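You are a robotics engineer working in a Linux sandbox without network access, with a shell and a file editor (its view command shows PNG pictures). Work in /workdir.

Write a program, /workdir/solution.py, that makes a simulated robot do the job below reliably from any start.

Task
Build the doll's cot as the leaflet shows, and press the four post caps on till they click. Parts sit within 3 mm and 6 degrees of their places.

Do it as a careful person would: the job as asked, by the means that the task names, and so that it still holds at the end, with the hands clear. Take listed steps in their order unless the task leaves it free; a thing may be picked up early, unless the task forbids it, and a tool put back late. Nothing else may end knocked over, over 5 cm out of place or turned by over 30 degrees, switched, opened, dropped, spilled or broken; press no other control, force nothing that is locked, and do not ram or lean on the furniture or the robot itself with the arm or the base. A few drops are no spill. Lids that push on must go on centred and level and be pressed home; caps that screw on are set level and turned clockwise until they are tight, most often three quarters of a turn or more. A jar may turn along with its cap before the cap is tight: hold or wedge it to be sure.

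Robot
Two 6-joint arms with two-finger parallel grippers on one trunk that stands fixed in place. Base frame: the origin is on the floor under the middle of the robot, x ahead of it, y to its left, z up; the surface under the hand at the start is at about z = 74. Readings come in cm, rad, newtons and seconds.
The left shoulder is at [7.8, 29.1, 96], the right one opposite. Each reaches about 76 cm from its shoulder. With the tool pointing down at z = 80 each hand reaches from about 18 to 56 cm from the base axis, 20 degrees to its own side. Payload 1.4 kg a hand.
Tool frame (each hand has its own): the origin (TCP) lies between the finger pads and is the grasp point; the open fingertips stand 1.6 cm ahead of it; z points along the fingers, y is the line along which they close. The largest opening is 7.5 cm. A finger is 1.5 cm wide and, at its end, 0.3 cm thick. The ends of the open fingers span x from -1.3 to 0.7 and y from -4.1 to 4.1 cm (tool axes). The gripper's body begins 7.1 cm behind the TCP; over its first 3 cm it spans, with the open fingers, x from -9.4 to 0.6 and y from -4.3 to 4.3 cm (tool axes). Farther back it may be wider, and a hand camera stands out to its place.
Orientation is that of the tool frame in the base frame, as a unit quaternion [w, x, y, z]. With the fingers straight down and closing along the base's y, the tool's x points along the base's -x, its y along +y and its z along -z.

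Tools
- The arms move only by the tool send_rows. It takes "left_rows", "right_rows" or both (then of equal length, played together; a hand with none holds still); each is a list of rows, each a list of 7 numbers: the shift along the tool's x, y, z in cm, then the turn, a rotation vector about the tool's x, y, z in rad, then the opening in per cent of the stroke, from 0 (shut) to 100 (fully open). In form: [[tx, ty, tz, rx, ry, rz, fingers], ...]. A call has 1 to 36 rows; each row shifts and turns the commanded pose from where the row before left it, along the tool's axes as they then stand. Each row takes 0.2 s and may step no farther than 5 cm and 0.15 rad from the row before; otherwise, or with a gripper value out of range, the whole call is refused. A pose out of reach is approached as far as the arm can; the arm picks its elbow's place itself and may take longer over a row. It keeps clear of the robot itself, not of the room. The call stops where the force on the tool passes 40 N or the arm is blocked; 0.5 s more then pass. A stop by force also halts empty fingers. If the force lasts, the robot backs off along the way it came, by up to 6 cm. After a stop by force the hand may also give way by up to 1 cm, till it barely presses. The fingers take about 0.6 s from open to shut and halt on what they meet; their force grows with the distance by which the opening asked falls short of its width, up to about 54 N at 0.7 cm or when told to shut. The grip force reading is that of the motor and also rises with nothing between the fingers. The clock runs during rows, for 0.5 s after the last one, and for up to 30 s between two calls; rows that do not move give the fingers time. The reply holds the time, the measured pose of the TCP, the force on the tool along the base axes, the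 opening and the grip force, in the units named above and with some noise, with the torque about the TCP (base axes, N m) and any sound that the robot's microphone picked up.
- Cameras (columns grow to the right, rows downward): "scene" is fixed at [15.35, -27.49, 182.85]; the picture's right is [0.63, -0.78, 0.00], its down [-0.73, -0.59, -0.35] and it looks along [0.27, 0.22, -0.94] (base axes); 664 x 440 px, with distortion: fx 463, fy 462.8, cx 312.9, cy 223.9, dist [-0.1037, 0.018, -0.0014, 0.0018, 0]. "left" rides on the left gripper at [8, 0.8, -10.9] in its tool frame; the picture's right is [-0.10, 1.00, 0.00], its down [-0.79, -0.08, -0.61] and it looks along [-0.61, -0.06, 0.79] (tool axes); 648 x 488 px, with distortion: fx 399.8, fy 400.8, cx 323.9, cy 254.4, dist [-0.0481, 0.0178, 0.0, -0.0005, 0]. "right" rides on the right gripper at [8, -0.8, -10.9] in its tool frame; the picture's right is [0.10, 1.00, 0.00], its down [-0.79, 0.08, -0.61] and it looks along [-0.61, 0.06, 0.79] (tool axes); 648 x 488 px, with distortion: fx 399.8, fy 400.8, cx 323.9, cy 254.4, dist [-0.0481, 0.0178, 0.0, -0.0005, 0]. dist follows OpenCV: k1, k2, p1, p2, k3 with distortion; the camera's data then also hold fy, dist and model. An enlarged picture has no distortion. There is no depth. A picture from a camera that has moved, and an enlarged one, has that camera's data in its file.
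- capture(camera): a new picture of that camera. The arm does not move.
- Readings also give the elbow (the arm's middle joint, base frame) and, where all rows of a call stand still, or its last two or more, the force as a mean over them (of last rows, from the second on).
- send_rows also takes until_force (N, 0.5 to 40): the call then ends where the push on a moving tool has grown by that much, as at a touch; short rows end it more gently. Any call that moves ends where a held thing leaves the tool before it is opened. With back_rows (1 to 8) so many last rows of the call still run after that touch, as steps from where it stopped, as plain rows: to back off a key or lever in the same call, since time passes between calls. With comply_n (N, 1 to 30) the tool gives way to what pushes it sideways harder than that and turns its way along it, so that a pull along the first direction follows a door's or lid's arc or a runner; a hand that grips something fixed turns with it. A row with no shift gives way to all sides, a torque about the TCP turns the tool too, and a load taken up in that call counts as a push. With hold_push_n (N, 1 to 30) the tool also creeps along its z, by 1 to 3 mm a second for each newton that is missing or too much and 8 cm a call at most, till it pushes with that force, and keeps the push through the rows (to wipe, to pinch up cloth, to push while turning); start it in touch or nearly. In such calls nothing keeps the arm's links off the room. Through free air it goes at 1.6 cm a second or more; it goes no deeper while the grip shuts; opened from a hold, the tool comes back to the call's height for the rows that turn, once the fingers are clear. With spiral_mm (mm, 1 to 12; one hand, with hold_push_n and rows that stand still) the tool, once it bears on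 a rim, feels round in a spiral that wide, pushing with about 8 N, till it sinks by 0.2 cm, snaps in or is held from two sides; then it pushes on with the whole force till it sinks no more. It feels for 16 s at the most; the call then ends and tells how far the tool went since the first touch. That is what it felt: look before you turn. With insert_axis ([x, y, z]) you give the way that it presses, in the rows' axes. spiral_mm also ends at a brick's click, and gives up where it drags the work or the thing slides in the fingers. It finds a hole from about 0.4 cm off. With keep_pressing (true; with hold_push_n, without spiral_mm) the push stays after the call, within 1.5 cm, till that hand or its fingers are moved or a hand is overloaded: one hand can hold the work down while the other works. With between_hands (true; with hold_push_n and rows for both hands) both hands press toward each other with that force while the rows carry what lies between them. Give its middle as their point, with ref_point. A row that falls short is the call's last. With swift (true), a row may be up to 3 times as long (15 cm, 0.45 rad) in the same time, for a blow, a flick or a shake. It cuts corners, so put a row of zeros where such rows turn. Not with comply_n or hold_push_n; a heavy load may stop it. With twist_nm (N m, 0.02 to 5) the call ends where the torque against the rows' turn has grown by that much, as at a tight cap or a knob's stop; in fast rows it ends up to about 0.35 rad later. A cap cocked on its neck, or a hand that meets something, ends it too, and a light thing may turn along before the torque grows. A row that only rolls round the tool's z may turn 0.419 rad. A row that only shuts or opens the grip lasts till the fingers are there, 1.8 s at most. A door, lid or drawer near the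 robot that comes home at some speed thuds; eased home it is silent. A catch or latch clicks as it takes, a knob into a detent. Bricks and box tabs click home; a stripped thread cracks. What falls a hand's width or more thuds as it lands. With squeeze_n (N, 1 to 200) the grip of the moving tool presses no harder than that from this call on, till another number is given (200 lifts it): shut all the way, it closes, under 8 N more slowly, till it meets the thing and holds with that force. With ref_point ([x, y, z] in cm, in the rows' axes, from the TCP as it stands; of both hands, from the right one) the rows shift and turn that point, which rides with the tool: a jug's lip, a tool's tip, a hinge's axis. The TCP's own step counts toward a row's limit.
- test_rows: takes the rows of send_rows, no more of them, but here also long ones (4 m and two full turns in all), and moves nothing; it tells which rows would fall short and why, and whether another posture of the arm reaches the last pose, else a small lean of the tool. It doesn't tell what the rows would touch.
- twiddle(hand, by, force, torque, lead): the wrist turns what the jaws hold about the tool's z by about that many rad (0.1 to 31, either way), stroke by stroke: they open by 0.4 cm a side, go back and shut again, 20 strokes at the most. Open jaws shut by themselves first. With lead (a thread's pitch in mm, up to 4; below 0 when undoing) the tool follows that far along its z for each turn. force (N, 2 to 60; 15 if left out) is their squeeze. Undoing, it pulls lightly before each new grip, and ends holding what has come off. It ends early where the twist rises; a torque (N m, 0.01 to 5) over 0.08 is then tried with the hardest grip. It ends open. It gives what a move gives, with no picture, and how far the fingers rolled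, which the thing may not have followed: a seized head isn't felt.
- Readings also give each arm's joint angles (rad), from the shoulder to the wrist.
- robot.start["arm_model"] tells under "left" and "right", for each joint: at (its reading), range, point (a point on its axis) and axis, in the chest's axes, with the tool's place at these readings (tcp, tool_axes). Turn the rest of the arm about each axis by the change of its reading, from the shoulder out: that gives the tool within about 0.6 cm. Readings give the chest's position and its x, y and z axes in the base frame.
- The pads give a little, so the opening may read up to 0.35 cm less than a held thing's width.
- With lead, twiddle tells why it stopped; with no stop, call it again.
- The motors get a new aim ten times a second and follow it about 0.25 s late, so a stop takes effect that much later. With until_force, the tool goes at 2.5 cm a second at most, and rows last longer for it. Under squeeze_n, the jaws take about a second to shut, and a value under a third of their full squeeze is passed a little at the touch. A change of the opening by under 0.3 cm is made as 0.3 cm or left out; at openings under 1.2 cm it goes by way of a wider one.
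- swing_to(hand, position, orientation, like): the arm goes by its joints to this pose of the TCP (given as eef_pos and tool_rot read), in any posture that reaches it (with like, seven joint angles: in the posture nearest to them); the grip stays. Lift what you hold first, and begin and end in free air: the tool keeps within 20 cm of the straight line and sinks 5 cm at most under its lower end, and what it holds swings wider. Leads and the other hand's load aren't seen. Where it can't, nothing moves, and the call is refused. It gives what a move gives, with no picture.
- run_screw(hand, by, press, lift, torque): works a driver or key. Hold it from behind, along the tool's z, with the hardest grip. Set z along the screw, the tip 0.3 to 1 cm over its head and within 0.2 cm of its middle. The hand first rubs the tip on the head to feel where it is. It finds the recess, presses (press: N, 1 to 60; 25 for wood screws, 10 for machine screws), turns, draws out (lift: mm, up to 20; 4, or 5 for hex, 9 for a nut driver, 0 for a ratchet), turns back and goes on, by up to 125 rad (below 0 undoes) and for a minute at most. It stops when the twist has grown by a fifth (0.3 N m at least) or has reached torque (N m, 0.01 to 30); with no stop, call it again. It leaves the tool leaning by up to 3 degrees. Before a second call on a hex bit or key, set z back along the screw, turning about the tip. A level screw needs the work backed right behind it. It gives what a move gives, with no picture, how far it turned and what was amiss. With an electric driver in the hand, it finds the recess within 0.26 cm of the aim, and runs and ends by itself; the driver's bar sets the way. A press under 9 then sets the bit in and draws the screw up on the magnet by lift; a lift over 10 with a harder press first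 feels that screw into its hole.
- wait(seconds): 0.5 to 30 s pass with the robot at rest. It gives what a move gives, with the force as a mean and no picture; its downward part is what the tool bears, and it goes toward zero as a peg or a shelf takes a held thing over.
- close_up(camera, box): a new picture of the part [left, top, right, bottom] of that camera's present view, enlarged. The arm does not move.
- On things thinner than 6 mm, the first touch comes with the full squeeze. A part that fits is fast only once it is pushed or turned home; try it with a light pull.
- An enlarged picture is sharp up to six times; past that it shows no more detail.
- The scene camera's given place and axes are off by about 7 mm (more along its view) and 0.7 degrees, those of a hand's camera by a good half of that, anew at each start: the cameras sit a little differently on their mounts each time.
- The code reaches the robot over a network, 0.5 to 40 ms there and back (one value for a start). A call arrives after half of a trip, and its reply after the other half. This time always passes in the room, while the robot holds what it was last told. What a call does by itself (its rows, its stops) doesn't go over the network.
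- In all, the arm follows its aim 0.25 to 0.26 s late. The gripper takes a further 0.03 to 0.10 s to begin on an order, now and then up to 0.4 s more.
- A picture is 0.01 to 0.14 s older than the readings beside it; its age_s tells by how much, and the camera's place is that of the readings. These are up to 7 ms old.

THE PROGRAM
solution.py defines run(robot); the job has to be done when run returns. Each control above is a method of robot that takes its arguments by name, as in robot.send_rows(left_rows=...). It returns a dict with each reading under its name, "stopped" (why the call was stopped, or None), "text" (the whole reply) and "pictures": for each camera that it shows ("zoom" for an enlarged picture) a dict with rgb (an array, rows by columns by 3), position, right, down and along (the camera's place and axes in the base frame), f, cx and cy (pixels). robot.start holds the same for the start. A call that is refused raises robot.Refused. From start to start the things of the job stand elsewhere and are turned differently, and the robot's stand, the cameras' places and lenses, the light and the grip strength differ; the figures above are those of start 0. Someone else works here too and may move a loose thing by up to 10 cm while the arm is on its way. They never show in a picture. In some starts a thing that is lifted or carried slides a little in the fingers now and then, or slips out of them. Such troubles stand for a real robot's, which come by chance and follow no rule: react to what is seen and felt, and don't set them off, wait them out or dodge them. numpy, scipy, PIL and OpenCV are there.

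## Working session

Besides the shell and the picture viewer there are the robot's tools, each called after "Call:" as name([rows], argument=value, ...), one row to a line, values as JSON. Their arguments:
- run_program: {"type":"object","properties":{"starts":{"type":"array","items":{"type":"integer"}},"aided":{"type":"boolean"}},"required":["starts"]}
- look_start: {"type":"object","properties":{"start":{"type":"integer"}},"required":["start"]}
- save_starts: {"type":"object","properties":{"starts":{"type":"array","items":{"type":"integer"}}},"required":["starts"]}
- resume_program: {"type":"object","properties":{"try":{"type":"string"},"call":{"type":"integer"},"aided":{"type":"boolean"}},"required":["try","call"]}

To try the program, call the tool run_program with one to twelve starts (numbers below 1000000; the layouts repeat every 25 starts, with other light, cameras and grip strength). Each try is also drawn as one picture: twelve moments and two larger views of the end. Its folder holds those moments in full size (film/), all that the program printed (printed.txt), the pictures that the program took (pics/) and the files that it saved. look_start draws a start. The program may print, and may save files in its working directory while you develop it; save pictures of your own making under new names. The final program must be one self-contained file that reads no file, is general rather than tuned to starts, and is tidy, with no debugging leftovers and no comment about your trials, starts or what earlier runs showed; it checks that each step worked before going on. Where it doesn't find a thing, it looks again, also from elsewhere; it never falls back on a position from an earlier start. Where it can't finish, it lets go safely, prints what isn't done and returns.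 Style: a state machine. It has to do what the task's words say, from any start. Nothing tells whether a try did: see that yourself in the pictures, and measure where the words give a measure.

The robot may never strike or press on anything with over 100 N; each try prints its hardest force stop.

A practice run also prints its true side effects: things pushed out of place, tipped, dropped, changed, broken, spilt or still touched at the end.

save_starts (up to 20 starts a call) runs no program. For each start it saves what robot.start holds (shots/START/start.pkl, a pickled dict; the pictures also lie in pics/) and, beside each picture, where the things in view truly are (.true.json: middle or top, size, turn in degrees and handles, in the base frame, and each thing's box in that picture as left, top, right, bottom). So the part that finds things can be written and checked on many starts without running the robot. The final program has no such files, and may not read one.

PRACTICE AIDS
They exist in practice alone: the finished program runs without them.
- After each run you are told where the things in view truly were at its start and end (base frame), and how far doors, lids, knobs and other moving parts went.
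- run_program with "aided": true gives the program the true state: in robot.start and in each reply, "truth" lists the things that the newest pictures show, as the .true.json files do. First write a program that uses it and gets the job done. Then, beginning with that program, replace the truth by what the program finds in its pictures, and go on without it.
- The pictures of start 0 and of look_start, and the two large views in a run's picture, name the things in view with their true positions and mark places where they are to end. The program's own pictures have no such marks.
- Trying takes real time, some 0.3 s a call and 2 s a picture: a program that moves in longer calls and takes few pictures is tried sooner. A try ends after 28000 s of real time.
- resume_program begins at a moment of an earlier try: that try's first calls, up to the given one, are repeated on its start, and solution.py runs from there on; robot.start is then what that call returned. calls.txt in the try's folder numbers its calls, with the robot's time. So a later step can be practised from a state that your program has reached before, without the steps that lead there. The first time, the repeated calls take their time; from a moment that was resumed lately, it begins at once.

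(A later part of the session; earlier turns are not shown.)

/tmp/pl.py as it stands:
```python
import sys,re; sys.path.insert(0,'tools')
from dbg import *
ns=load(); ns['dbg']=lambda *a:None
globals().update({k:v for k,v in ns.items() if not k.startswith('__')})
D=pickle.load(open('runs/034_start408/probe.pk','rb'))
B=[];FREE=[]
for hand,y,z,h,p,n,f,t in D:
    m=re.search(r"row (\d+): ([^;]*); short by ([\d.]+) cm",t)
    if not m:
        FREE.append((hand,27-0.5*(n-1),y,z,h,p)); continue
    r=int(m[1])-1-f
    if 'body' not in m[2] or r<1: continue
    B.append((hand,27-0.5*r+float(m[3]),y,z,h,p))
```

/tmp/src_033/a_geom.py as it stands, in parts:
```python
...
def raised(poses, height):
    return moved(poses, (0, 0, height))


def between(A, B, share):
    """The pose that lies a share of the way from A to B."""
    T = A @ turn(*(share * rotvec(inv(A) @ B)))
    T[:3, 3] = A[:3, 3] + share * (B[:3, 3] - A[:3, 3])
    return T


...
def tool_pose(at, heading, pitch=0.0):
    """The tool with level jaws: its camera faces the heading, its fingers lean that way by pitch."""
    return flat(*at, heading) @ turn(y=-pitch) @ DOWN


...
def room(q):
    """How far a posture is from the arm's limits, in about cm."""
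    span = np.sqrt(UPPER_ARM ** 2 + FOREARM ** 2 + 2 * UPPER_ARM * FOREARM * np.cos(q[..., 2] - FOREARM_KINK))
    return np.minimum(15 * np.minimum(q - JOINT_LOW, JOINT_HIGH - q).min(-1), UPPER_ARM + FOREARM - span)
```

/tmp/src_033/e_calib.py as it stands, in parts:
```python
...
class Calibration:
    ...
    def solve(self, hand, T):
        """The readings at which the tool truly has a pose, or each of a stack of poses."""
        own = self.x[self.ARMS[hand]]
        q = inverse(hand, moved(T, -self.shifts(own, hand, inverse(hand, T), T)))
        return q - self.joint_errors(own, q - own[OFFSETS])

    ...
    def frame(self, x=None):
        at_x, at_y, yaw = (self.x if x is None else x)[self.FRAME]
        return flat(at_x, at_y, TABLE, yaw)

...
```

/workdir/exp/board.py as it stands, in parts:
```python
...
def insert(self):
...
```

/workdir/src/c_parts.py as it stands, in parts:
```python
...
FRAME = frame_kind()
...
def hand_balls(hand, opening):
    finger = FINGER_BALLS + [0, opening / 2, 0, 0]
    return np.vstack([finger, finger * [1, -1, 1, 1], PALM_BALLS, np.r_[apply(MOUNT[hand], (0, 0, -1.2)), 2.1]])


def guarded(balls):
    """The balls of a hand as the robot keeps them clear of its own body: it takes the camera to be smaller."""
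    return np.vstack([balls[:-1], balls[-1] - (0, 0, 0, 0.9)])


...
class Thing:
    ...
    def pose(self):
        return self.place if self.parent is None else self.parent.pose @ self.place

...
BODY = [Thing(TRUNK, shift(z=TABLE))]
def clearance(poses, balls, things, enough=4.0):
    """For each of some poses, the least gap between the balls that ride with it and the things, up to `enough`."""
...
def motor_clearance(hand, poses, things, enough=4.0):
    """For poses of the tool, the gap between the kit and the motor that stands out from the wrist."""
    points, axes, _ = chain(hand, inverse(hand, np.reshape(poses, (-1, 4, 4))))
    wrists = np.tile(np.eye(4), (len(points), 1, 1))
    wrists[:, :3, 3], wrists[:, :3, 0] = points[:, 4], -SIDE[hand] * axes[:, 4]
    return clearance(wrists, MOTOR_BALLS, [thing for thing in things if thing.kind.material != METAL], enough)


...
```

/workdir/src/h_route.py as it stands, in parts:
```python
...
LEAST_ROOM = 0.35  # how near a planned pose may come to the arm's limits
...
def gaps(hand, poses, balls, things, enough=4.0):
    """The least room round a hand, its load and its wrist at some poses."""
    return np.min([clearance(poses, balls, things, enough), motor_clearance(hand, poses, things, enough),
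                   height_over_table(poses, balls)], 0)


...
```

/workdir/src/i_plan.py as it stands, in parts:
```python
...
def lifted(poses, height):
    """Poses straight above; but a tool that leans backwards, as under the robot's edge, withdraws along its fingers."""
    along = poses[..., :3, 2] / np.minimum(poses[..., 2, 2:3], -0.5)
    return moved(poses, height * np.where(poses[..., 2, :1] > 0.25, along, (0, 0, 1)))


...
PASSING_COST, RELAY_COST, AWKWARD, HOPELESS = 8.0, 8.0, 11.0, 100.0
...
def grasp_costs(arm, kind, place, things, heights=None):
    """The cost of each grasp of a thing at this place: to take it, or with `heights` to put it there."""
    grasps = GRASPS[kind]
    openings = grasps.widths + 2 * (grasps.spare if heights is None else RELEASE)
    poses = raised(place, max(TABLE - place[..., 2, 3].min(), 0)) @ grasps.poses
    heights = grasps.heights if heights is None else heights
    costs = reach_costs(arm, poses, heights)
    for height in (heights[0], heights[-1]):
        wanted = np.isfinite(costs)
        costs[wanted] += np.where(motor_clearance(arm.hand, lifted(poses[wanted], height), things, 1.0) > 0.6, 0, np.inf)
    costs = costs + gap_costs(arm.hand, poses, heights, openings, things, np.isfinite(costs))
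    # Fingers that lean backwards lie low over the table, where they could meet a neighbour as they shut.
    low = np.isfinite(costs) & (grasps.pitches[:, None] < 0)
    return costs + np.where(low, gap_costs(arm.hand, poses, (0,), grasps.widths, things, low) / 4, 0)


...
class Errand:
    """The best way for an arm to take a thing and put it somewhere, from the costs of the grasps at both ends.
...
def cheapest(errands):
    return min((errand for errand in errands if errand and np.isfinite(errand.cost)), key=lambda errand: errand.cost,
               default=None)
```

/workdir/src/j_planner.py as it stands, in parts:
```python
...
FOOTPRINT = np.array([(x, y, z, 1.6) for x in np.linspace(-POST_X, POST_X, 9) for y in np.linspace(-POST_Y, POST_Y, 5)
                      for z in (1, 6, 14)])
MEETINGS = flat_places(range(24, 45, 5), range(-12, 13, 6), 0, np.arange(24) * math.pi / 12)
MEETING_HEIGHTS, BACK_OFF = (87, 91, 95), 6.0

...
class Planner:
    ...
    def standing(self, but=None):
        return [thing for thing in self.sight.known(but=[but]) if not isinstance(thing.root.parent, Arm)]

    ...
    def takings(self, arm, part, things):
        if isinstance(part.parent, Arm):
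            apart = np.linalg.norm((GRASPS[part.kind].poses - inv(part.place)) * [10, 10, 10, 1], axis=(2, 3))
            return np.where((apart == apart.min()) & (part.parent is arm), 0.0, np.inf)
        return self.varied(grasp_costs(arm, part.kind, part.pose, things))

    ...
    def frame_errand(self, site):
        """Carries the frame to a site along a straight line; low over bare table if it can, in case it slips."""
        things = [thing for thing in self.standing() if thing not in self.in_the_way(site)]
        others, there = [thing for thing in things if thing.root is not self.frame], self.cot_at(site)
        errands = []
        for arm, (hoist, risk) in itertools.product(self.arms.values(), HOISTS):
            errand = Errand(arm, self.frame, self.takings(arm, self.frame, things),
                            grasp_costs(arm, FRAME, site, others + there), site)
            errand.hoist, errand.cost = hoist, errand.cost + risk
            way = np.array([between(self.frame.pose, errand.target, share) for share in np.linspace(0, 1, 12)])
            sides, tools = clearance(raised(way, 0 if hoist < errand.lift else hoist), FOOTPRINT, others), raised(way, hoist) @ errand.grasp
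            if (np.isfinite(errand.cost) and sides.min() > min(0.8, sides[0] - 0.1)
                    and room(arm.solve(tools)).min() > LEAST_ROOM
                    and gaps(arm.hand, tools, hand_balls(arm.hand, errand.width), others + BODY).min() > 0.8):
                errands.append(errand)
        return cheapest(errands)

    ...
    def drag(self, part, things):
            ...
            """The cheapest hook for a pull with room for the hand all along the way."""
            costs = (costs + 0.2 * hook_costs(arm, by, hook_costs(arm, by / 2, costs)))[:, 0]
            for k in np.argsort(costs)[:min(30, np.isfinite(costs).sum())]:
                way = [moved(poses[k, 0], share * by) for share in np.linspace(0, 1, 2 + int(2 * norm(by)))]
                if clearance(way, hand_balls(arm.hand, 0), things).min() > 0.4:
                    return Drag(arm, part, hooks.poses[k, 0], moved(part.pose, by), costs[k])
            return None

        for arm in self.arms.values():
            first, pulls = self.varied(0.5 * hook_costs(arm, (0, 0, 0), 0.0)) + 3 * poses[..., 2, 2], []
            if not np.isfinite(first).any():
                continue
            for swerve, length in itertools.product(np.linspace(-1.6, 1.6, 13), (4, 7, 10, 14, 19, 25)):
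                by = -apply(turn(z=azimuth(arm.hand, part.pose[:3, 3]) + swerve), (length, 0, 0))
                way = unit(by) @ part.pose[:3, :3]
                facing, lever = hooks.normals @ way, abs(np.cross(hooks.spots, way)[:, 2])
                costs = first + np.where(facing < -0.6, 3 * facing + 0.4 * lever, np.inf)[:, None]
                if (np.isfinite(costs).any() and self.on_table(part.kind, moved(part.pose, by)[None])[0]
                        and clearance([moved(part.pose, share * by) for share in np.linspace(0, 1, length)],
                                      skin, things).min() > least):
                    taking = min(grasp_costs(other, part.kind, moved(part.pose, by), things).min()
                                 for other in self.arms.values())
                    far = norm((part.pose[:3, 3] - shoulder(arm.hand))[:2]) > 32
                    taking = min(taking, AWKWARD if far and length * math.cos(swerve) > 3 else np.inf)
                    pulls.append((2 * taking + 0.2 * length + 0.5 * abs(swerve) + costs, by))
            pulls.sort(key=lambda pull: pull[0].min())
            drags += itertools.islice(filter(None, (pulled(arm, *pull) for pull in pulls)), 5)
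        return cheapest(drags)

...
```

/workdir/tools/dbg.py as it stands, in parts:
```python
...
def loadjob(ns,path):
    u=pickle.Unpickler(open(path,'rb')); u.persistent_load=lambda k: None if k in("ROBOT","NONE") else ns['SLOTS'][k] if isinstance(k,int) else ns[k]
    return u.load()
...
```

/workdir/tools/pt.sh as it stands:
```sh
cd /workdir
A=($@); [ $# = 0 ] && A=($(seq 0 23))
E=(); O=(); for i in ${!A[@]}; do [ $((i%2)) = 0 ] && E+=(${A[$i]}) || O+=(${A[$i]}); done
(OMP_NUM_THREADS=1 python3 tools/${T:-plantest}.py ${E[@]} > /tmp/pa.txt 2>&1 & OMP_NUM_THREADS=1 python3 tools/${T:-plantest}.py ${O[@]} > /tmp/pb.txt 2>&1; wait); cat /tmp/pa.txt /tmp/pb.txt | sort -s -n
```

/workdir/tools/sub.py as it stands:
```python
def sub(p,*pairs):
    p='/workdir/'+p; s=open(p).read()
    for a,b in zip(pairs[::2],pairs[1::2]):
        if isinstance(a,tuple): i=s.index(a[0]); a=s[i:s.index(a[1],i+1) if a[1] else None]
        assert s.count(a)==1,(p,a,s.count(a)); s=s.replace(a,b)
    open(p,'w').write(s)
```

```bash
cd /workdir && cat > /tmp/e.py <<'E'
import sys; sys.path.insert(0,'tools')
from sub import sub
sub('src/j_planner.py',
('        for arm, (hoist, risk) in','                errands.append(errand)\n        return cheapest(errands)'),
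'''        for arm in self.arms.values():
            errand = Errand(arm, self.frame, self.takings(arm, self.frame, things),
                            grasp_costs(arm, FRAME, site, others + there), site)
            way = np.array([between(self.frame.pose, errand.target, share) for share in np.linspace(0, 1, 12)])
            beside, over = (clearance(raised(way, height), FOOTPRINT, others) for height in (0, errand.hoist))
            if beside.min() > min(0.8, beside[0] - 0.1):
                errand.hoist = LOW_HOIST
            else:
                errand.cost += RELAY_COST / 2 if over.min() > 0.8 else np.inf
            tools = raised(way, errand.hoist) @ errand.grasp
            if (np.isfinite(errand.cost) and room(arm.solve(tools)).min() > LEAST_ROOM
                    and gaps(arm.hand, tools, hand_balls(arm.hand, errand.width), others + BODY).min() > 0.8):
''',
'MEETING_HEIGHTS, BACK_OFF = (87, 91, 95), 6.0','MEETING_HEIGHTS, BACK_OFF, LOW_HOIST = (87, 91, 95), 6.0, 2.5')
sub('src/i_plan.py',
'''        wanted = np.isfinite(costs)
        costs[wanted] += np.where(motor_clearance(arm.hand, lifted(poses[wanted], height), things, 1.0) > 0.6, 0, np.inf)
''','''        some = np.isfinite(costs)
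        costs[some] += np.where(motor_clearance(arm.hand, lifted(poses[some], height), things, 1.0) > 0.6, 0, np.inf)
''')
E
python3 /tmp/e.py; awk 'length>120 && !/^ *dbg\(/' src/*.py; cat > /tmp/a.py <<'E'
exec(open('/tmp/pl.py').read())
g=np.array([clearance(tool_pose((x,y,z),h,p),guarded(hand_balls(hand,4.1)),BODY,9)[0] for hand,x,y,z,h,p in B])
print(np.percentile(g,[0,1,5,25,50,75,95,99,100]))
for i in np.argsort(-g)[:6]: print(B[i][0],np.round(B[i][1:],2),g[i].round(2))
d='runs/033_start408'
for n in (53,91,978,991,1083,1093,1108,1163,1200,1212,1238):
    job,st,_=loadjob(ns,f'{d}/state_{n:04d}_grip.pk')
    e=job.errand; arm=e.arm; goal=e.thing.pose@e.grasp; S=[lifted(goal,h) for h in (0,2,4)]
    print(n,clearance(S,guarded(hand_balls(arm.hand,arm.opening)),BODY).round(2),motor_clearance(arm.hand,S,job.planner.standing(e.thing)).round(2))
print(motor_clearance('left',np.zeros((0,4,4)),BODY))
E
python3 /tmp/a.py; cat tools/dry.py
```

```text
[-4.732 -3.295 -1.292 -0.683 -0.58  -0.426 -0.264 -0.137  0.051]
right [21.3  -2.86 75.9   1.    0.06] 0.05
left [26.9  11.25 80.7   0.    0.48] -0.02
left [26.3  -4.07 79.9  -0.46  0.42] -0.04
left [ 22.3  -17.64  79.71  -1.05   0.41] -0.08
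right [26.9   5.67 80.17  0.53  0.45] -0.1
left [25.3  -5.43 79.32 -0.75  0.38] -0.1
53 [0.19 0.63 0.85] [-2.09 -1.31  0.11]
91 [3.13 3.18 4.  ] [2.7  3.19 2.77]
978 [-0.16  0.02  0.4 ] [4. 4. 4.]
991 [-0.16  0.21  0.69] [3.98 4.   4.  ]
1083 [-1.98 -1.5  -0.82] [4. 4. 4.]
1093 [-2.25 -1.58 -0.87] [3.42 4.   4.  ]
1108 [1.99 2.25 2.35] [-3.01 -1.04  0.96]
1163 [-1.81 -1.55 -0.89] [4. 4. 4.]
1200 [1.82 2.12 2.23] [-2.12 -1.7   0.15]
1212 [1.14 1.8  2.16] [-0.73  0.82  2.43]
1238 [0.45 0.45 0.63] [4. 4. 4.]
[]
"""dry run: perfect arms, things where believed; checks routes, reach, visibility"""
import sys,time,traceback; sys.path.insert(0,'/workdir/tools')
from dbg import *
ns=load(); globals().update(ns)
L=pickle.load(open('/workdir/layouts.pk','rb'))
START=pickle.load(open('/workdir/shots/0/start.pkl','rb'))
ns['dbg']=lambda *a:None; ns['truth_error']=lambda *a:None
OUT=[]; ns['print']=lambda *a: OUT.append('{'+' '.join(map(str,a))+'}')
ns['FRICTION'][:]=0; ns['STIFFNESS'][:]=1e9
PIC=Picture(START['pictures']['right'])
Arm.q=property(lambda s:s._q if hasattr(s,'_q') else inverse(s.hand,rest_pose(s.hand)))
Arm.opening=property(lambda s:getattr(s,'_o',7.5))
Arm.find_aim=lambda s:None
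ROWS=[0,0]
def send(self,aims,still=0):
    aims=np.reshape(aims,(-1,6)); job=JOB[0]; ROWS[0]+=len(aims)+still; ROWS[1]+=1
    if len(aims):
        if room(aims).min()<0.0: OUT.append(f'<reach {STATE[0]} {room(aims).min():.1f}>')
        if STATE[0] not in('survey',):
          e=job.errand; P=self.pose_at(aims)
          g=clearance(P,hand_balls(self.hand,self.opening),[t for t in job.sight.known(but=job.mover.load(self)) if not(e and t is e.thing and STATE[0] in('drag','grip','hand_over'))]).min()
          if g<0.1: OUT.append(f'<gap {STATE[0]} {g:.1f}>')
        self._q=self.aim=aims[-1]
    w=job.errand.width if job.errand else 0
    self._o=max(self.grip*.075,w if self.grip==0 else 0)
Arm.send=send
def press(self,f,p,rows=3): JOB[0].link.heard+='snap'; self.send([self.solve(raised(self.pose,-0.35 if STATE[0]!='seat' else 0))])
Arm.press=press
Sight.look=lambda s,arm: View(s.calibration,arm.hand,arm.q,arm.opening,PIC)
class F: hits=colour=count=100; share=1; x=np.zeros(6); good=lambda *a:True
def count(view,group,rest):
    sc=view.scene(group+rest); n=0
    for i in range(len(group)):
        o=Outline(PIC,sc,i,most=300); n+=(~o.faint).sum()
    return n
def sf(s,view,wide=False):
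    n=count(view,[s.frame]+[t for t in s.kit if t.kind is RAIL and t.parent is s.frame],s.known(but=[s.frame]))
    if wide and n<100: OUT.append(f'<frame {STATE[0]} {n}>')
    return F if n>=50 else None
def sl(s,view,root,wide=True):
    g=s.group(root); n=count(view,g,s.known(but=g))
    if n<40: OUT.append(f'<loose {root.kind.name} {STATE[0]} {n}>')
    return F if n>=30 else None
def sh(s,view,part):
    n=count(view,[part],s.known(but=[part]))
    if n<35: OUT.append(f'<held {part.kind.name} {STATE[0]} {n}>')
    return F if n>=25 else None
def fp(s,view,part,askew=False):
    n=count(view,[part],s.known(but=[part]))
    if n<25: OUT.append(f'<placed {part.kind.name} {n}>')
    f=F(); f.count=n; f.good=lambda *a:n>=25
    return f
Sight.sight_frame,Sight.sight_loose,Sight.sight_held,Sight.fit_placed=sf,sl,sh,fp
Sight.take_stock=lambda s,v:True
Calibration.learn_touch=lambda *a:None
JOB=[None]; STATE=['']
class R: start=dict(START,t=0); Refused=KeyError
for s in map(int,sys.argv[1:]):
    t0=time.time(); JOB[0]=job=Job(R); OUT.clear(); ROWS[:]=0,0
    for t,p in zip(job.sight.kit,L[s]): t.place=p
    job.calibration.put_frame(job.frame.place,np.ones(3)*.1)
    job.views=[job.sight.look(a) for a in job.arms.values()]
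    state=job.calibrate
    try:
      while state:
        STATE[0]=state.__name__
        if STATE[0] in('drag','set_down','hand_over'): OUT.append(STATE[0][:4]+':'+job.errand.thing.kind.name[-4:])
        if STATE[0]=="go_on": OUT.append(job.errand.thing.kind.name[-1])
        state=job.step(state)
    except Exception: OUT.append(traceback.format_exc()[-600:])
    o=[x for i,x in enumerate(OUT) if i==0 or x!=OUT[i-1] or len(x)==1]
    print(f"{s}:",' '.join(o),ROWS,f"{time.time()-t0:.0f}s",flush=True)
```

```bash
cd /workdir && cp -r src /tmp/src_034 && (T=dry bash tools/pt.sh > /tmp/dry.txt 2>&1 &) ; for s in 402 412 414 418; do echo "=== $s"; grep -n "TROUBLE" runs/033_start$s/log.txt | cut -c1-200; done; n=$(grep -n "TROUBLE" runs/033_start402/log.txt | head -1 | cut -d: -f1); sed -n "$((n-45)),$((n+30))p" runs/033_start402/log.txt | cut -c1-200
```

```text
=== 402
212:[337 p72 91s] TROUBLE the footboard sits askew
223:[353 p74 92s] TROUBLE the fingers missed the footboard
426:[654 p134 108s] TROUBLE the hand is held up at the spindle
=== 412
686:[1022 p245 145s] TROUBLE the spindle does not go in
788:[1221 p279 152s] TROUBLE the spindle does not go in
=== 414
655:[1007 p212 107s] TROUBLE the top rail does not go in
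=== 418
373:[557 p119 109s] TROUBLE the hand is held up at the spindle
441:[654 p135 115s] TROUBLE the hand is held up at the spindle
579:[854 p170 126s] TROUBLE the hand is held up at the spindle
658:[965 p189 131s] TROUBLE the right arm stopped in row 6 (right hand): the held thing left the tool; the commanded pose is now the measured one
[266 p57 87s] placed 82 1.0 [ 0.     0.002 -0.065 -0.001  0.005 -0.003] None 0.98 other 82 82 [ 0.008  0.001 -0.067 -0.003  0.005 -0.004]
[266 p57 87s] == go_on
[266 p57 87s] == choose
[266 p57 88s] == approach left footboard [60. 19.] to [11.9  0.   5. ] pitch 0.40 at [ 0.  -1.9  6.9] cost 2.5
[271 p58 88s] frame in 58 left 124 0.87 0.84 0.54 x=0.8 [43.944 -6.072  1.566]
[271 p58 88s]   loose board rack 58 n=436 0.98 0.97 0.94 x=0.5
[273 p59 88s] frame in 59 left None [43.944 -6.072  1.566]
[273 p59 88s]   loose board rack 59 n=248 0.96 0.93 0.55 x=0.3
[273 p59 88s] change [ 0.523 -0.128 -0.165 -0.001  0.002 -0.004]
[273 p59 88s] == grip
[275 p59 88s] descent [-0.053  0.028 -0.232 -0.022  0.035  0.022]
[279 p59 88s] grasp miss [ 0.06   0.125  0.058  0.018 -0.003  0.006]
[281 p59 88s] opening 0.51 0.6
[282 p59 88s] == carry left footboard [59. 19.] to [11.9  0.   5. ] pitch 0.40 at [ 0.  -1.9  6.9] cost 2.5
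[285 p60 89s] frame in 60 left 672 0.95 0.92 0.87 x=2.1 [43.973 -6.078  1.565]
[290 p62 89s] frame in 61 right 229 0.85 0.77 0.75 x=1.6 [43.987 -6.054  1.564]
[290 p62 89s] frame in 62 left 293 0.97 0.97 0.92 x=2.0 [44.    -6.036  1.565]
[290 p62 89s]   held in 61 n=122 0.80 0.78 0.63 x=0.6 [-0.018  0.005 -0.056 -0.001  0.003  0.001] ERR None
[290 p62 89s] == dip
[301 p64 89s] frame in 63 right 231 0.85 0.76 0.75 x=0.3 [44.003 -6.033  1.565]
[301 p64 89s] frame in 64 left 290 0.98 0.98 0.93 x=0.5 [44.006 -6.033  1.565]
[301 p64 89s]   held in 63 n=122 0.86 0.84 0.61 x=0.7 [-0.037  0.009 -0.072 -0.004  0.002 -0.   ] ERR None
[301 p64 89s] miss [-0.011 -0.013 -0.011  0.009 -0.008 -0.01 ]
[312 p66 89s] frame in 65 right 231 0.87 0.77 0.77 x=0.9 [44.01  -6.029  1.565]
[312 p66 90s] frame in 66 left 235 0.97 0.97 0.92 x=0.5 [44.015 -6.033  1.565]
[312 p66 90s]   held in 65 n=122 0.92 0.89 0.84 x=0.5 [-0.038  0.011 -0.076 -0.007  0.002 -0.   ] ERR None
[312 p66 90s] miss [-0.134 -0.101 -0.104 -0.003  0.045 -0.044]
[318 p68 90s] frame in 67 right 226 0.85 0.77 0.75 x=0.5 [44.018 -6.031  1.565]
[318 p68 90s] frame in 68 left 241 0.98 0.97 0.94 x=0.7 [44.018 -6.034  1.564]
[318 p68 90s]   held in 67 n=122 0.75 0.73 0.26 x=0.2 [-0.033  0.01  -0.075 -0.008  0.003  0.   ] ERR None
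[318 p68 90s] miss [-0.027 -0.     0.02  -0.     0.011 -0.006]
[322 p68 90s]   press [-0.88  -0.401]
[324 p68 90s]   swayed [-1.29  -1.138]
[327 p70 90s] frame in 69 right 211 0.86 0.77 0.72 x=0.6 [44.045 -5.993  1.562]
[327 p70 90s] frame in 70 left 248 0.96 0.95 0.92 x=0.7 [44.054 -6.004  1.564]
[327 p70 90s]   held in 69 n=113 0.70 0.67 0.30 x=0.2 [-0.031  0.01  -0.074 -0.009  0.002  0.001] ERR None
[327 p70 90s]   corners [-1.281 -1.114]
[327 p70 90s] == seat
[328 p70 91s]   down -0.06628724676900788
[329 p70 91s]   home -0.11998576229886737 [-0.6, 0.0, 7.7] 
[332 p70 91s] == check
[333 p71 91s] frame in 71 right 187 0.84 0.84 0.75 x=0.7 [44.062 -6.05   1.564]
[333 p71 91s] placed 59 0.76 [-0.003  0.001 -0.057  0.01   0.009 -0.001] None 0.7 other 60 45 [ 0.008 -0.147 -0.991  0.055 -0.001 -0.   ]
[337 p72 91s] frame in 72 left 605 0.98 0.97 0.95 x=1.4 [44.039 -6.086  1.563]
[337 p72 91s] placed 34 0.88 [ 0.    -0.001  0.018  0.002 -0.    -0.001] None 0.71 other 66 30 [ 0.003  0.022  0.066 -0.012 -0.    -0.003]
[337 p72 91s] TROUBLE the footboard sits askew
[337 p72 91s] == recover
[339 p72 91s] == choose
[339 p72 92s] == approach right footboard [44.  6.] to [-11.9  -0.    5. ] pitch 0.75 at [0.  0.  7.1] cost 2.4
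[343 p73 92s] frame in 73 right 388 0.93 0.89 0.60 x=1.1 [44.044 -6.113  1.563]
[345 p74 92s] frame in 74 right 211 0.91 0.90 0.30 x=2.3 [44.033 -6.173  1.562]
[345 p74 92s] change [ 0.087  0.013 -0.001 -0.    -0.    -0.001]
[345 p74 92s] == grip
[349 p74 92s] descent [ 0.155 -0.326 -0.542 -0.029  0.027 -0.038]
[351 p74 92s] grasp miss [ 0.02   0.059 -0.008  0.071  0.014  0.003]
[353 p74 92s] opening 0.0 0.6
[353 p74 92s] TROUBLE the fingers missed the footboard
[353 p74 92s] == recover
[358 p74 92s] == choose
[358 p74 93s] == approach right footboard [44.  6.] to [-11.9  -0.    5. ] pitch 0.50 at [ 0.  -1.9  6.9] cost 3.9
[361 p75 93s] frame in 75 right 429 0.93 0.90 0.57 x=1.0 [44.044 -6.169  1.562]
[363 p76 93s] frame in 76 right 360 0.94 0.93 0.58 x=1.8 [44.051 -6.197  1.562]
[363 p76 93s] change [ 0.024  0.016 -0.     0.     0.     0.   ]
[363 p76 93s] == grip
[367 p76 93s] descent [-0.093 -0.122 -0.286 -0.018  0.027  0.005]
[370 p76 93s] grasp miss [-0.035 -0.025  0.052  0.028 -0.009  0.018]
[372 p76 93s] opening 0.47 0.6
[375 p76 93s] == carry right footboard [44.  6.] to [-11.9  -0.    5. ] pitch 0.50 at [ 0.  -1.9  6.9] cost 3.9
[377 p77 93s] frame in 77 right 712 0.94 0.88 0.73 x=1.3 [44.048 -6.202  1.562]
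[382 p79 94s] frame in 78 left 208 0.90 0.83 0.82 x=0.7 [44.045 -6.203  1.561]
[382 p79 94s] frame in 79 right 262 0.98 0.96 0.94 x=1.3 [44.04  -6.216  1.561]
[382 p79 94s]   held in 78 n=122 0.82 0.82 0.24 x=3.9 [ 1.173  0.016  2.067 -0.002  0.013  0.001] ERR None
[382 p79 94s] == dip
[388 p81 94s] frame in 80 left 209 0.88 0.80 0.76 x=0.7 [44.038 -6.215  1.561]
[388 p81 94s] frame in 81 right 265 0.98 0.98 0.94 x=1.7 [44.034 -6.203  1.561]
[388 p81 94s]   held in 80 n=122 0.81 0.81 0.22 x=0.2 [ 1.176  0.016  2.081 -0.     0.012  0.001] ERR None
```

```bash
cd /workdir && cat src/g_sight.py; cat tools/show.py
```

```text
# ---------------------------------------------------------------- finding things

# How freely things are fitted: shifts in cm and turns in rad, in the room's axes or, in a hand, the tool's.
ON_TABLE = np.array([1.0, 1.0, 0.25, 0.006, 0.006, 0.1])
IN_PLACE = np.array([0.05, 0.05, 0.4, 0.03, 0.03, 0.01])
ASKEW = np.array([0.3, 0.3, 0.6, 0.1, 0.1, 0.05])
IN_HAND = np.array([0.12, 0.06, 0.12, 0.012, 0.01, 0.012])
SLID = np.array([0.6, 0.06, 0.6, 0.012, 0.12, 0.012])
FRAME_MOVED, FRAME_NUDGED = np.array([3.0, 3.0, 0.2]), np.array([0.1, 0.1, 0.008])
FRAME_FLOOR, FINGER_FLOOR = (0.02, 0.001, 0.0), (0.03, 0.01, 0.002)
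HELD_FLOOR, WATCHED_FLOOR = (0.02, 0.003, 0.0), (0.03, 0.004, 0.1)


def nudged(T, x):
    """The pose shifted along, and turned about, the room's axes."""
    return shift(*(T[:3, 3] + x[:3])) @ turn(*x[3:]) @ pose(T[:3, :3])


class View:
    """A picture from a hand's camera, with the readings of that moment."""

    def __init__(self, calibration, hand, q, opening, picture):
        self.calibration, self.hand, self.q, self.opening, self.picture = calibration, hand, q, opening, picture

    @property
    def camera(self):
        return self.calibration.camera(self.hand, self.q)

    def fingers(self):
        return hand_scene(self.calibration.mount(self.hand), self.opening)

    def scene(self, things):
        back = inv(self.camera)
        return [(thing.kind.body, back @ thing.pose) for thing in things] + self.fingers()

    def ground(self, rays, height):
        """Where rays of the camera meet a level plane, and how far off that is."""
        camera = self.camera
        rays = rays @ camera[:3, :3].T
        distance = (height - camera[2, 3]) / np.minimum(rays[..., 2], -0.05)
        return camera[:3, 3] + rays * distance[..., None], distance


class Sight:
    """The kit's things and where the pictures show them. A thing whose root has no place is not found yet."""

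    def __init__(self, link, calibration):
        self.link, self.calibration, self.greys = link, calibration, {hand: [] for hand in SIDE}
        self.frame, self.leaflet, stand, rack = Thing(FRAME), Thing(LEAFLET), Thing(STAND), Thing(RACK)
        self.kit = [self.frame, self.leaflet,
                    *(Thing(kind) for kind in [RAIL] * 2 + [SLAT] * 3 + [CAP] * 4), stand, rack]
        self.kit += [Thing(SPINDLE, place, stand) for place in STAND_PLACES]
        self.kit += [Thing(kind, place, rack) for kind, place in RACK_PLACES.items()]

    def known(self, but=()):
        return [thing for thing in self.kit if thing.root.place is not None and thing not in but]

    def missing(self):
        return [thing for thing in self.kit if thing.place is None]

    def group(self, root):
        return [root] + [thing for thing in self.kit if thing.parent is root]

    def look(self, arm):
        greys = self.greys[arm.hand]
        picture = Picture(self.link.robot.capture(camera=arm.hand)["pictures"][arm.hand])
        if len(greys) < 7:
            greys.append(picture.grey)
        picture.grey = np.median(greys, axis=0)
        return View(self.calibration, arm.hand, arm.q, arm.opening, picture)

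    # ---- the camera's seat on the hand

    def learn_mount(self, views):
        """Finds the open fingers in the mean of some views, where all else is blurred."""
        hand, calibration, picture = views[0].hand, self.calibration, copy.copy(views[0].picture)
        picture.rgb, picture.masks = np.mean([view.picture.rgb for view in views], axis=0), {}
        for view in views:
            view.picture.grey = picture.grey = views[-1].picture.grey
        tool = inv(calibration.mount(hand))

        def scene_at(T):
            return hand_scene(inv(T), views[0].opening)

        scene = scene_at(tool)
        outlines = [Outline(picture, scene, i) for i in range(2)]
        points = np.vstack([apply(scene[o.index][1], o.points) for o in outlines])[::2]
        across = np.vstack([o.across for o in outlines])[::2].astype(np.float32)
        shifts = np.array(list(itertools.product(*[np.arange(-0.8, 0.81, 0.06)] * 2, np.arange(-1.05, 1.1, 0.15))))
        pixels, dark = picture.project(points + shifts[:, None]).astype(np.float32), picture.mask(METAL, 1)
        inner, outer = (cv2.remap(dark, pixels + d * across, None, cv2.INTER_LINEAR) for d in (-2, 2))
        first = shift(*shifts[np.tanh(2 * (inner - outer)).mean(1).argmax()]) @ tool
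        fit = calibration.fit(picture, lambda x: inv(calibration.mount(hand, x)), scene_at, FINGER_FLOOR,
                              (5, 3, 2), first, 2)
        if not fit.good(100, 0.4, 0.1):
            raise Trouble(f"the {hand} camera does not show its fingers")
        calibration.learn(fit)

    # ---- the frame

    def fit_frame(self, view, first):
        calibration, others = self.calibration, self.known(but=[self.frame])
        rails = [thing for thing in others if thing.kind is RAIL and thing.parent is self.frame]
        others = rails + [thing for thing in others if thing not in rails]
        held = view.scene([thing for thing in others if isinstance(thing.parent, Arm)])
        around = [(thing.kind.body, inv(self.frame.pose) @ thing.pose)
                  for thing in others if not isinstance(thing.parent, Arm)]
        return calibration.fit(view.picture,
                               lambda x: inv(calibration.camera(view.hand, view.q, x)) @ calibration.frame(x),
                               lambda T: [(FRAME.body, T)] + [(body, T @ place) for body, place in around] + held,
                               FRAME_FLOOR, (10, 6, 3, 2), first, 1 + len(rails))

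    def frame_guesses(self, view, wide):
        """Poses of the frame before the camera, the likeliest first, and whether the frame would have moved."""
        if self.frame.place is not None:
            yield None, False
            scene = view.scene([self.frame] + self.known(but=[self.frame]))
            first = slide(view.picture, scene, rolls=np.linspace(-0.08, 0.08, 5))[0] @ scene[0][1]
            yield first, False
            yield first, True
        if wide:
            for T in self.guesses(view, self.frame):
                scene = [(FRAME.body, inv(view.camera) @ T)] + view.fingers()
                yield slide(view.picture, scene, 20, np.linspace(-0.1, 0.1, 7))[0] @ scene[0][1], True

    def sight_frame(self, view, wide=False):
        """Finds the frame in a view and learns from it. Returns the fit, or None."""
        calibration, was = self.calibration, self.frame.place
        calibration.renew_play(view.hand, view.q)
        before = calibration.x.copy(), calibration.P.copy()
        for first, anew in self.frame_guesses(view, wide):
            if anew:
                T = view.camera @ first
                if was is not None and abs(wrap(yaw_of(T) - yaw_of(was))) > math.pi / 2:
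                    first, T = first @ turn(z=math.pi), T @ turn(z=math.pi)
                calibration.put_frame(T, FRAME_MOVED)
                self.frame.place = calibration.frame()
            fit = self.fit_frame(view, first)
            if fit.good(200 if anew else 50, 0.55 if anew else 0.5 + 10 / (fit.count + 1)) and norm(fit.x) < 6:
                calibration.learn(fit)
                self.frame.place = calibration.frame()
                return fit
            (calibration.x, calibration.P), self.frame.place = (v.copy() for v in before), was
        return None

    # ---- loose things

    def seeds(self, view, root):
        """Places on the table where a view shows the thing's colour and nothing known accounts for it."""
        kind, picture = root.kind, view.picture
        if kind is LEAFLET:
            return [self.frame.pose[:2, 3] + [behind, 0] for behind in (16, 26, 36)], 10.0
        free = ~picture.cover(view.scene(self.known(but=self.group(root))), 4)
        v, u = np.nonzero((picture.mask(kind.material, 4)[:free.shape[0], :free.shape[1]] > 0.6) & free)
        level = TABLE + min(kind.height / 2, 5)
        points, distance = view.ground(picture.rays(4 * np.c_[u, v] + 1.5), level)
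        area = (4 / picture.f[0]) ** 2 * distance ** 3 / (view.camera[2, 3] - level)
        cell, seeds = max(3.0, 0.6 * kind.half.max()), []
        cells = np.floor(points[:, :2] / cell)
        for one in np.unique(cells[(distance < 85) & (points[:, 0] > 8)], axis=0):
            inside = (cells == one).all(1)
            if area[inside].sum() > min(0.5 * kind.half.prod(), 0.12 * cell ** 2):
                seeds.append((area[inside].sum(), points[inside, :2].mean(0)))
        return [seed for _, seed in sorted(seeds, key=lambda s: -s[0])[:24]], cell

    def guesses(self, view, root):
        """Poses at which the thing's outline lies on its colours, best first."""
        members = [(thing.kind.body, np.eye(4) if thing is root else thing.place) for thing in self.group(root)]
        members, back, fingers = members[:1] if root is self.frame else members, inv(view.camera), view.fingers()
        kind, middle = root.kind, np.array([0, 0, min(root.kind.height / 2, 5)])
        period = 2 * math.pi if kind is RACK else kind.symmetry
        pitch = min(1.7 / kind.half.max(), 0.3)
        yaws = np.linspace(-0.3, 0.3, 9) if kind is LEAFLET else np.arange(0, period + 0.01, pitch)

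        def slid(T, reach):
            was = apply(back @ T, middle)
            M, score = slide(view.picture, [(body, back @ T @ place) for body, place in members] + fingers,
                             view.picture.f[0] * reach / norm(was), shrink=4, tracked=len(members))
            return score, flat(*view.ground(unit(apply(M, was)), TABLE + middle[2])[0][:2], TABLE, yaw_of(T))

        seeds, reach = self.seeds(view, root)
        found = []
        for seed in seeds:
            T = max((slid(flat(*seed, TABLE, yaw), reach) for yaw in yaws), key=lambda guess: guess[0])[1]
            closer = [slid(T @ turn(z=d), 2.0) for d in (-0.08, -0.04, 0, 0.04, 0.08)]
            found.append(max(closer, key=lambda guess: guess[0]))
        return [T for score, T in sorted(found, key=lambda guess: -guess[0])[:4] if score > 0.2]

    def fit_loose(self, view, root, reaches=(10, 6, 3, 2)):
        """Fits a thing on the table, with all that stands in it."""
        group, back, start = self.group(root), inv(view.camera), root.pose
        members = [(thing.kind.body, inv(start) @ thing.pose) for thing in group]
        start, rest = flat(*start[:2, 3], TABLE, yaw_of(start)), view.scene(self.known(but=group) + BODY)

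        def scene_of(x):
            T = back @ nudged(start, x)
            return [(body, T @ place) for body, place in members] + rest

        fit = Fit(view.picture, scene_of, ON_TABLE, reaches, len(members))
        fit.pose = nudged(start, fit.x)
        return fit

    def agreement(self, views, root):
        """The share of the thing's outline that all the views confirm."""
        group = self.group(root)
        scenes = [(view.picture, view.scene(group + self.known(but=group) + BODY)) for view in views]
        outlines = [Outline(picture, scene, i, most=100).search(3) for picture, scene in scenes
                    for i in range(len(group))]
        return joined(outlines, "coloured").sum() / ((~joined(outlines, "faint")).sum() + 10)

    def plausible(self, root):
        """Whether a thing can be where it seems: near the robot, and not inside another thing."""
        waist = skin_balls(root.kind, np.eye(4)) * [1, 1, 0, 0] + [0, 0, min(root.kind.height / 2, 1.2), 0]
        return root.kind is LEAFLET or (min(norm((root.pose[:3, 3] - shoulder(hand))[:2]) for hand in SIDE) < 85
                                        and clearance(root.pose, waist, self.known(but=self.group(root)))[0] > -0.35)

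    def find(self, root, views):
        """Searches the views for a thing that has no place."""
        for view in views:
            for T in self.guesses(view, root):
                root.place = T
                fit = self.fit_loose(view, root)
                root.place = fit.pose
                if (fit.good(30, 0.35 if root.kind is LEAFLET else 0.6) and self.plausible(root)
                        and self.agreement(views, root) > 0.45):
                    return fit
            root.place = None
        return None

    def sight_loose(self, view, root, wide=True):
        """Finds a thing on the table anew, where it was or, if `wide`, elsewhere in the view."""
        was, group = root.place, self.group(root)
        scene = view.scene(group + self.known(but=group) + BODY)
        for reach in (0, 50)[:1 + wide]:
            if reach:
                middle = apply(slide(view.picture, scene, reach, tracked=len(group))[0] @ scene[0][1],
                               (0, 0, root.kind.height / 2))
                root.place = flat(*view.ground(unit(middle), TABLE + root.kind.height / 2)[0][:2], TABLE, yaw_of(was))
            fit = self.fit_loose(view, root, (16, 10, 6, 3, 2))
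            if fit.good(30, 0.6, 0.3):
                root.place = fit.pose
                return fit
        root.place = None
        return wide and self.find(root, [view])

    def nearest_first(self, views, point):
        """The views that have a point well inside their picture."""
        seen = [(apply(inv(view.camera), point), view) for view in views]
        return [view for at, view in sorted(seen, key=lambda s: norm(s[0]))
                if at[2] > 5 and view.picture.inside(view.picture.project(at), 25)]

    def fit_leaflet(self, views):
        """The lines printed on the leaflet can pass for its edges, so it is also tried farther to each side."""
        leaflet, was = self.leaflet, self.leaflet.place
        options = [(self.agreement(views, leaflet), was)]
        for aside in np.linspace(-16, 16, 17):
            for view in self.nearest_first(views, apply(was, (5, aside, 8)))[:4]:
                leaflet.place = was @ shift(y=aside)
                leaflet.place = self.fit_loose(view, leaflet, (24, 16, 10, 6, 3, 2)).pose
                options.append((self.agreement(views, leaflet), leaflet.place))
        leaflet.place = max(options, key=lambda option: option[0])[1]

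    def take_stock(self, views):
        """Finds what has no place yet, and places the rest anew. Tells whether the frame is among them."""
        if self.frame.place is None:
            views = sorted(views, key=lambda view: -view.picture.mask(WOOD, 4).sum())
            first = next((view for view in views if self.sight_frame(view, wide=True)), None)
            if first is None:
                return False
            for view in sorted(views, key=lambda view: view.hand != first.hand):
                if view is not first:
                    self.sight_frame(view)
        for root in self.kit[1:]:
            if root.parent is None and (root.place is not None or self.find(root, views)):
                for view in self.nearest_first(views, apply(root.pose, (0, 0, root.kind.height / 2)))[:4]:
                    fit = self.fit_loose(view, root)
                    if fit.good(30, 0.6, 0.4):
                        root.place = fit.pose
                        break
        if self.leaflet.place is not None:
            self.fit_leaflet(views)
        return True

    # ---- parts in a hand or in the frame

    def fit_placed(self, view, part, askew=False):
        """Fits a part in the frame: about where it should be, or `askew` from several heights."""
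        back, rest, fits = inv(view.camera), view.scene(self.known(but=[part])), []
        for height in (0, 0.6, 1.2, 2.4) if askew else (0,):
            start = raised(part.pose, height)
            fits.append(Fit(view.picture, lambda x: [(part.kind.body, back @ nudged(start, x))] + rest,
                            *((ASKEW, (16, 10, 6, 3, 2)) if askew else (IN_PLACE, (8, 4, 2)))))
            fits[-1].pose = nudged(start, fits[-1].x)
        return max(fits, key=lambda fit: fit.hits)

    def sight_held(self, view, part):
        """Finds how a part lies between the fingers, also after it has slid. Returns the fit, or None."""
        calibration, arm, rest = self.calibration, part.parent, view.scene(self.known(but=[part]))
        calibration.renew_play(arm.hand, arm.q)
        before, floor = calibration.P, HELD_FLOOR if view.hand == arm.hand else WATCHED_FLOOR

        def seen_at(x):
            camera = calibration.camera(view.hand, view.q, x)
            return inv(camera) @ calibration.tool(arm.hand, arm.q, x) @ calibration.held(x)

        def fitted(spread, reaches, sunk=0.0):
            calibration.P = before.copy()
            calibration.doubt(calibration.HELD, spread)
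            first = seen_at(calibration.x) @ shift(z=-sunk)
            return calibration.fit(view.picture, seen_at, lambda T: [(part.kind.body, T)] + rest, floor, reaches,
                                   first), calibration.P

        fit, doubted = fitted(IN_HAND / 5, (8, 4, 2))
        if not fit.good(25, 0.75, 0.4) or norm(fit.x) > 3:
            tries = [((12, 6, 3, 2), 0.0), ((30, 18, 10, 6, 3, 2), 0.0)]
            for reaches, sunk in tries + [((16, 10, 6, 3, 2), sunk) for sunk in (1.0, 2.0) if part.kind in BOARDS]:
                slid = fitted(SLID, reaches, sunk)
                if slid[0].hits > 1.18 * fit.hits + 3 * (norm(slid[0].x) - norm(fit.x)):
                    fit, doubted = slid
        # In the hand's shadow a spindle does not look white.
        shaded = part.kind is SPINDLE and fit.count >= 25 and fit.share > 0.75
        if not (shaded or fit.good(25, 0.5, 0.0)):
            calibration.P = before
            return None
        calibration.P = doubted
        calibration.learn(fit)
        part.place = calibration.held()
        return fit
import sys; sys.path.insert(0,'tools')
from dbg import *
ns=load(); ns['dbg']=lambda *a:None
globals().update({k:v for k,v in ns.items() if not k.startswith('__')})
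d=sys.argv[1]; ims=[]
for n in map(int,sys.argv[2:]):
    job,v=restore(ns,d,n)
    im=draw(ns,v.picture,v.scene(job.sight.known()),k=1); cv2.putText(im,str(n),(10,30),0,1,(0,255,255),2); ims.append(im)
while len(ims)%3: ims.append(ims[0]*0)
cv2.imwrite('/tmp/m.png',np.vstack([np.hstack(ims[i:i+3]) for i in range(0,len(ims),3)]))
```

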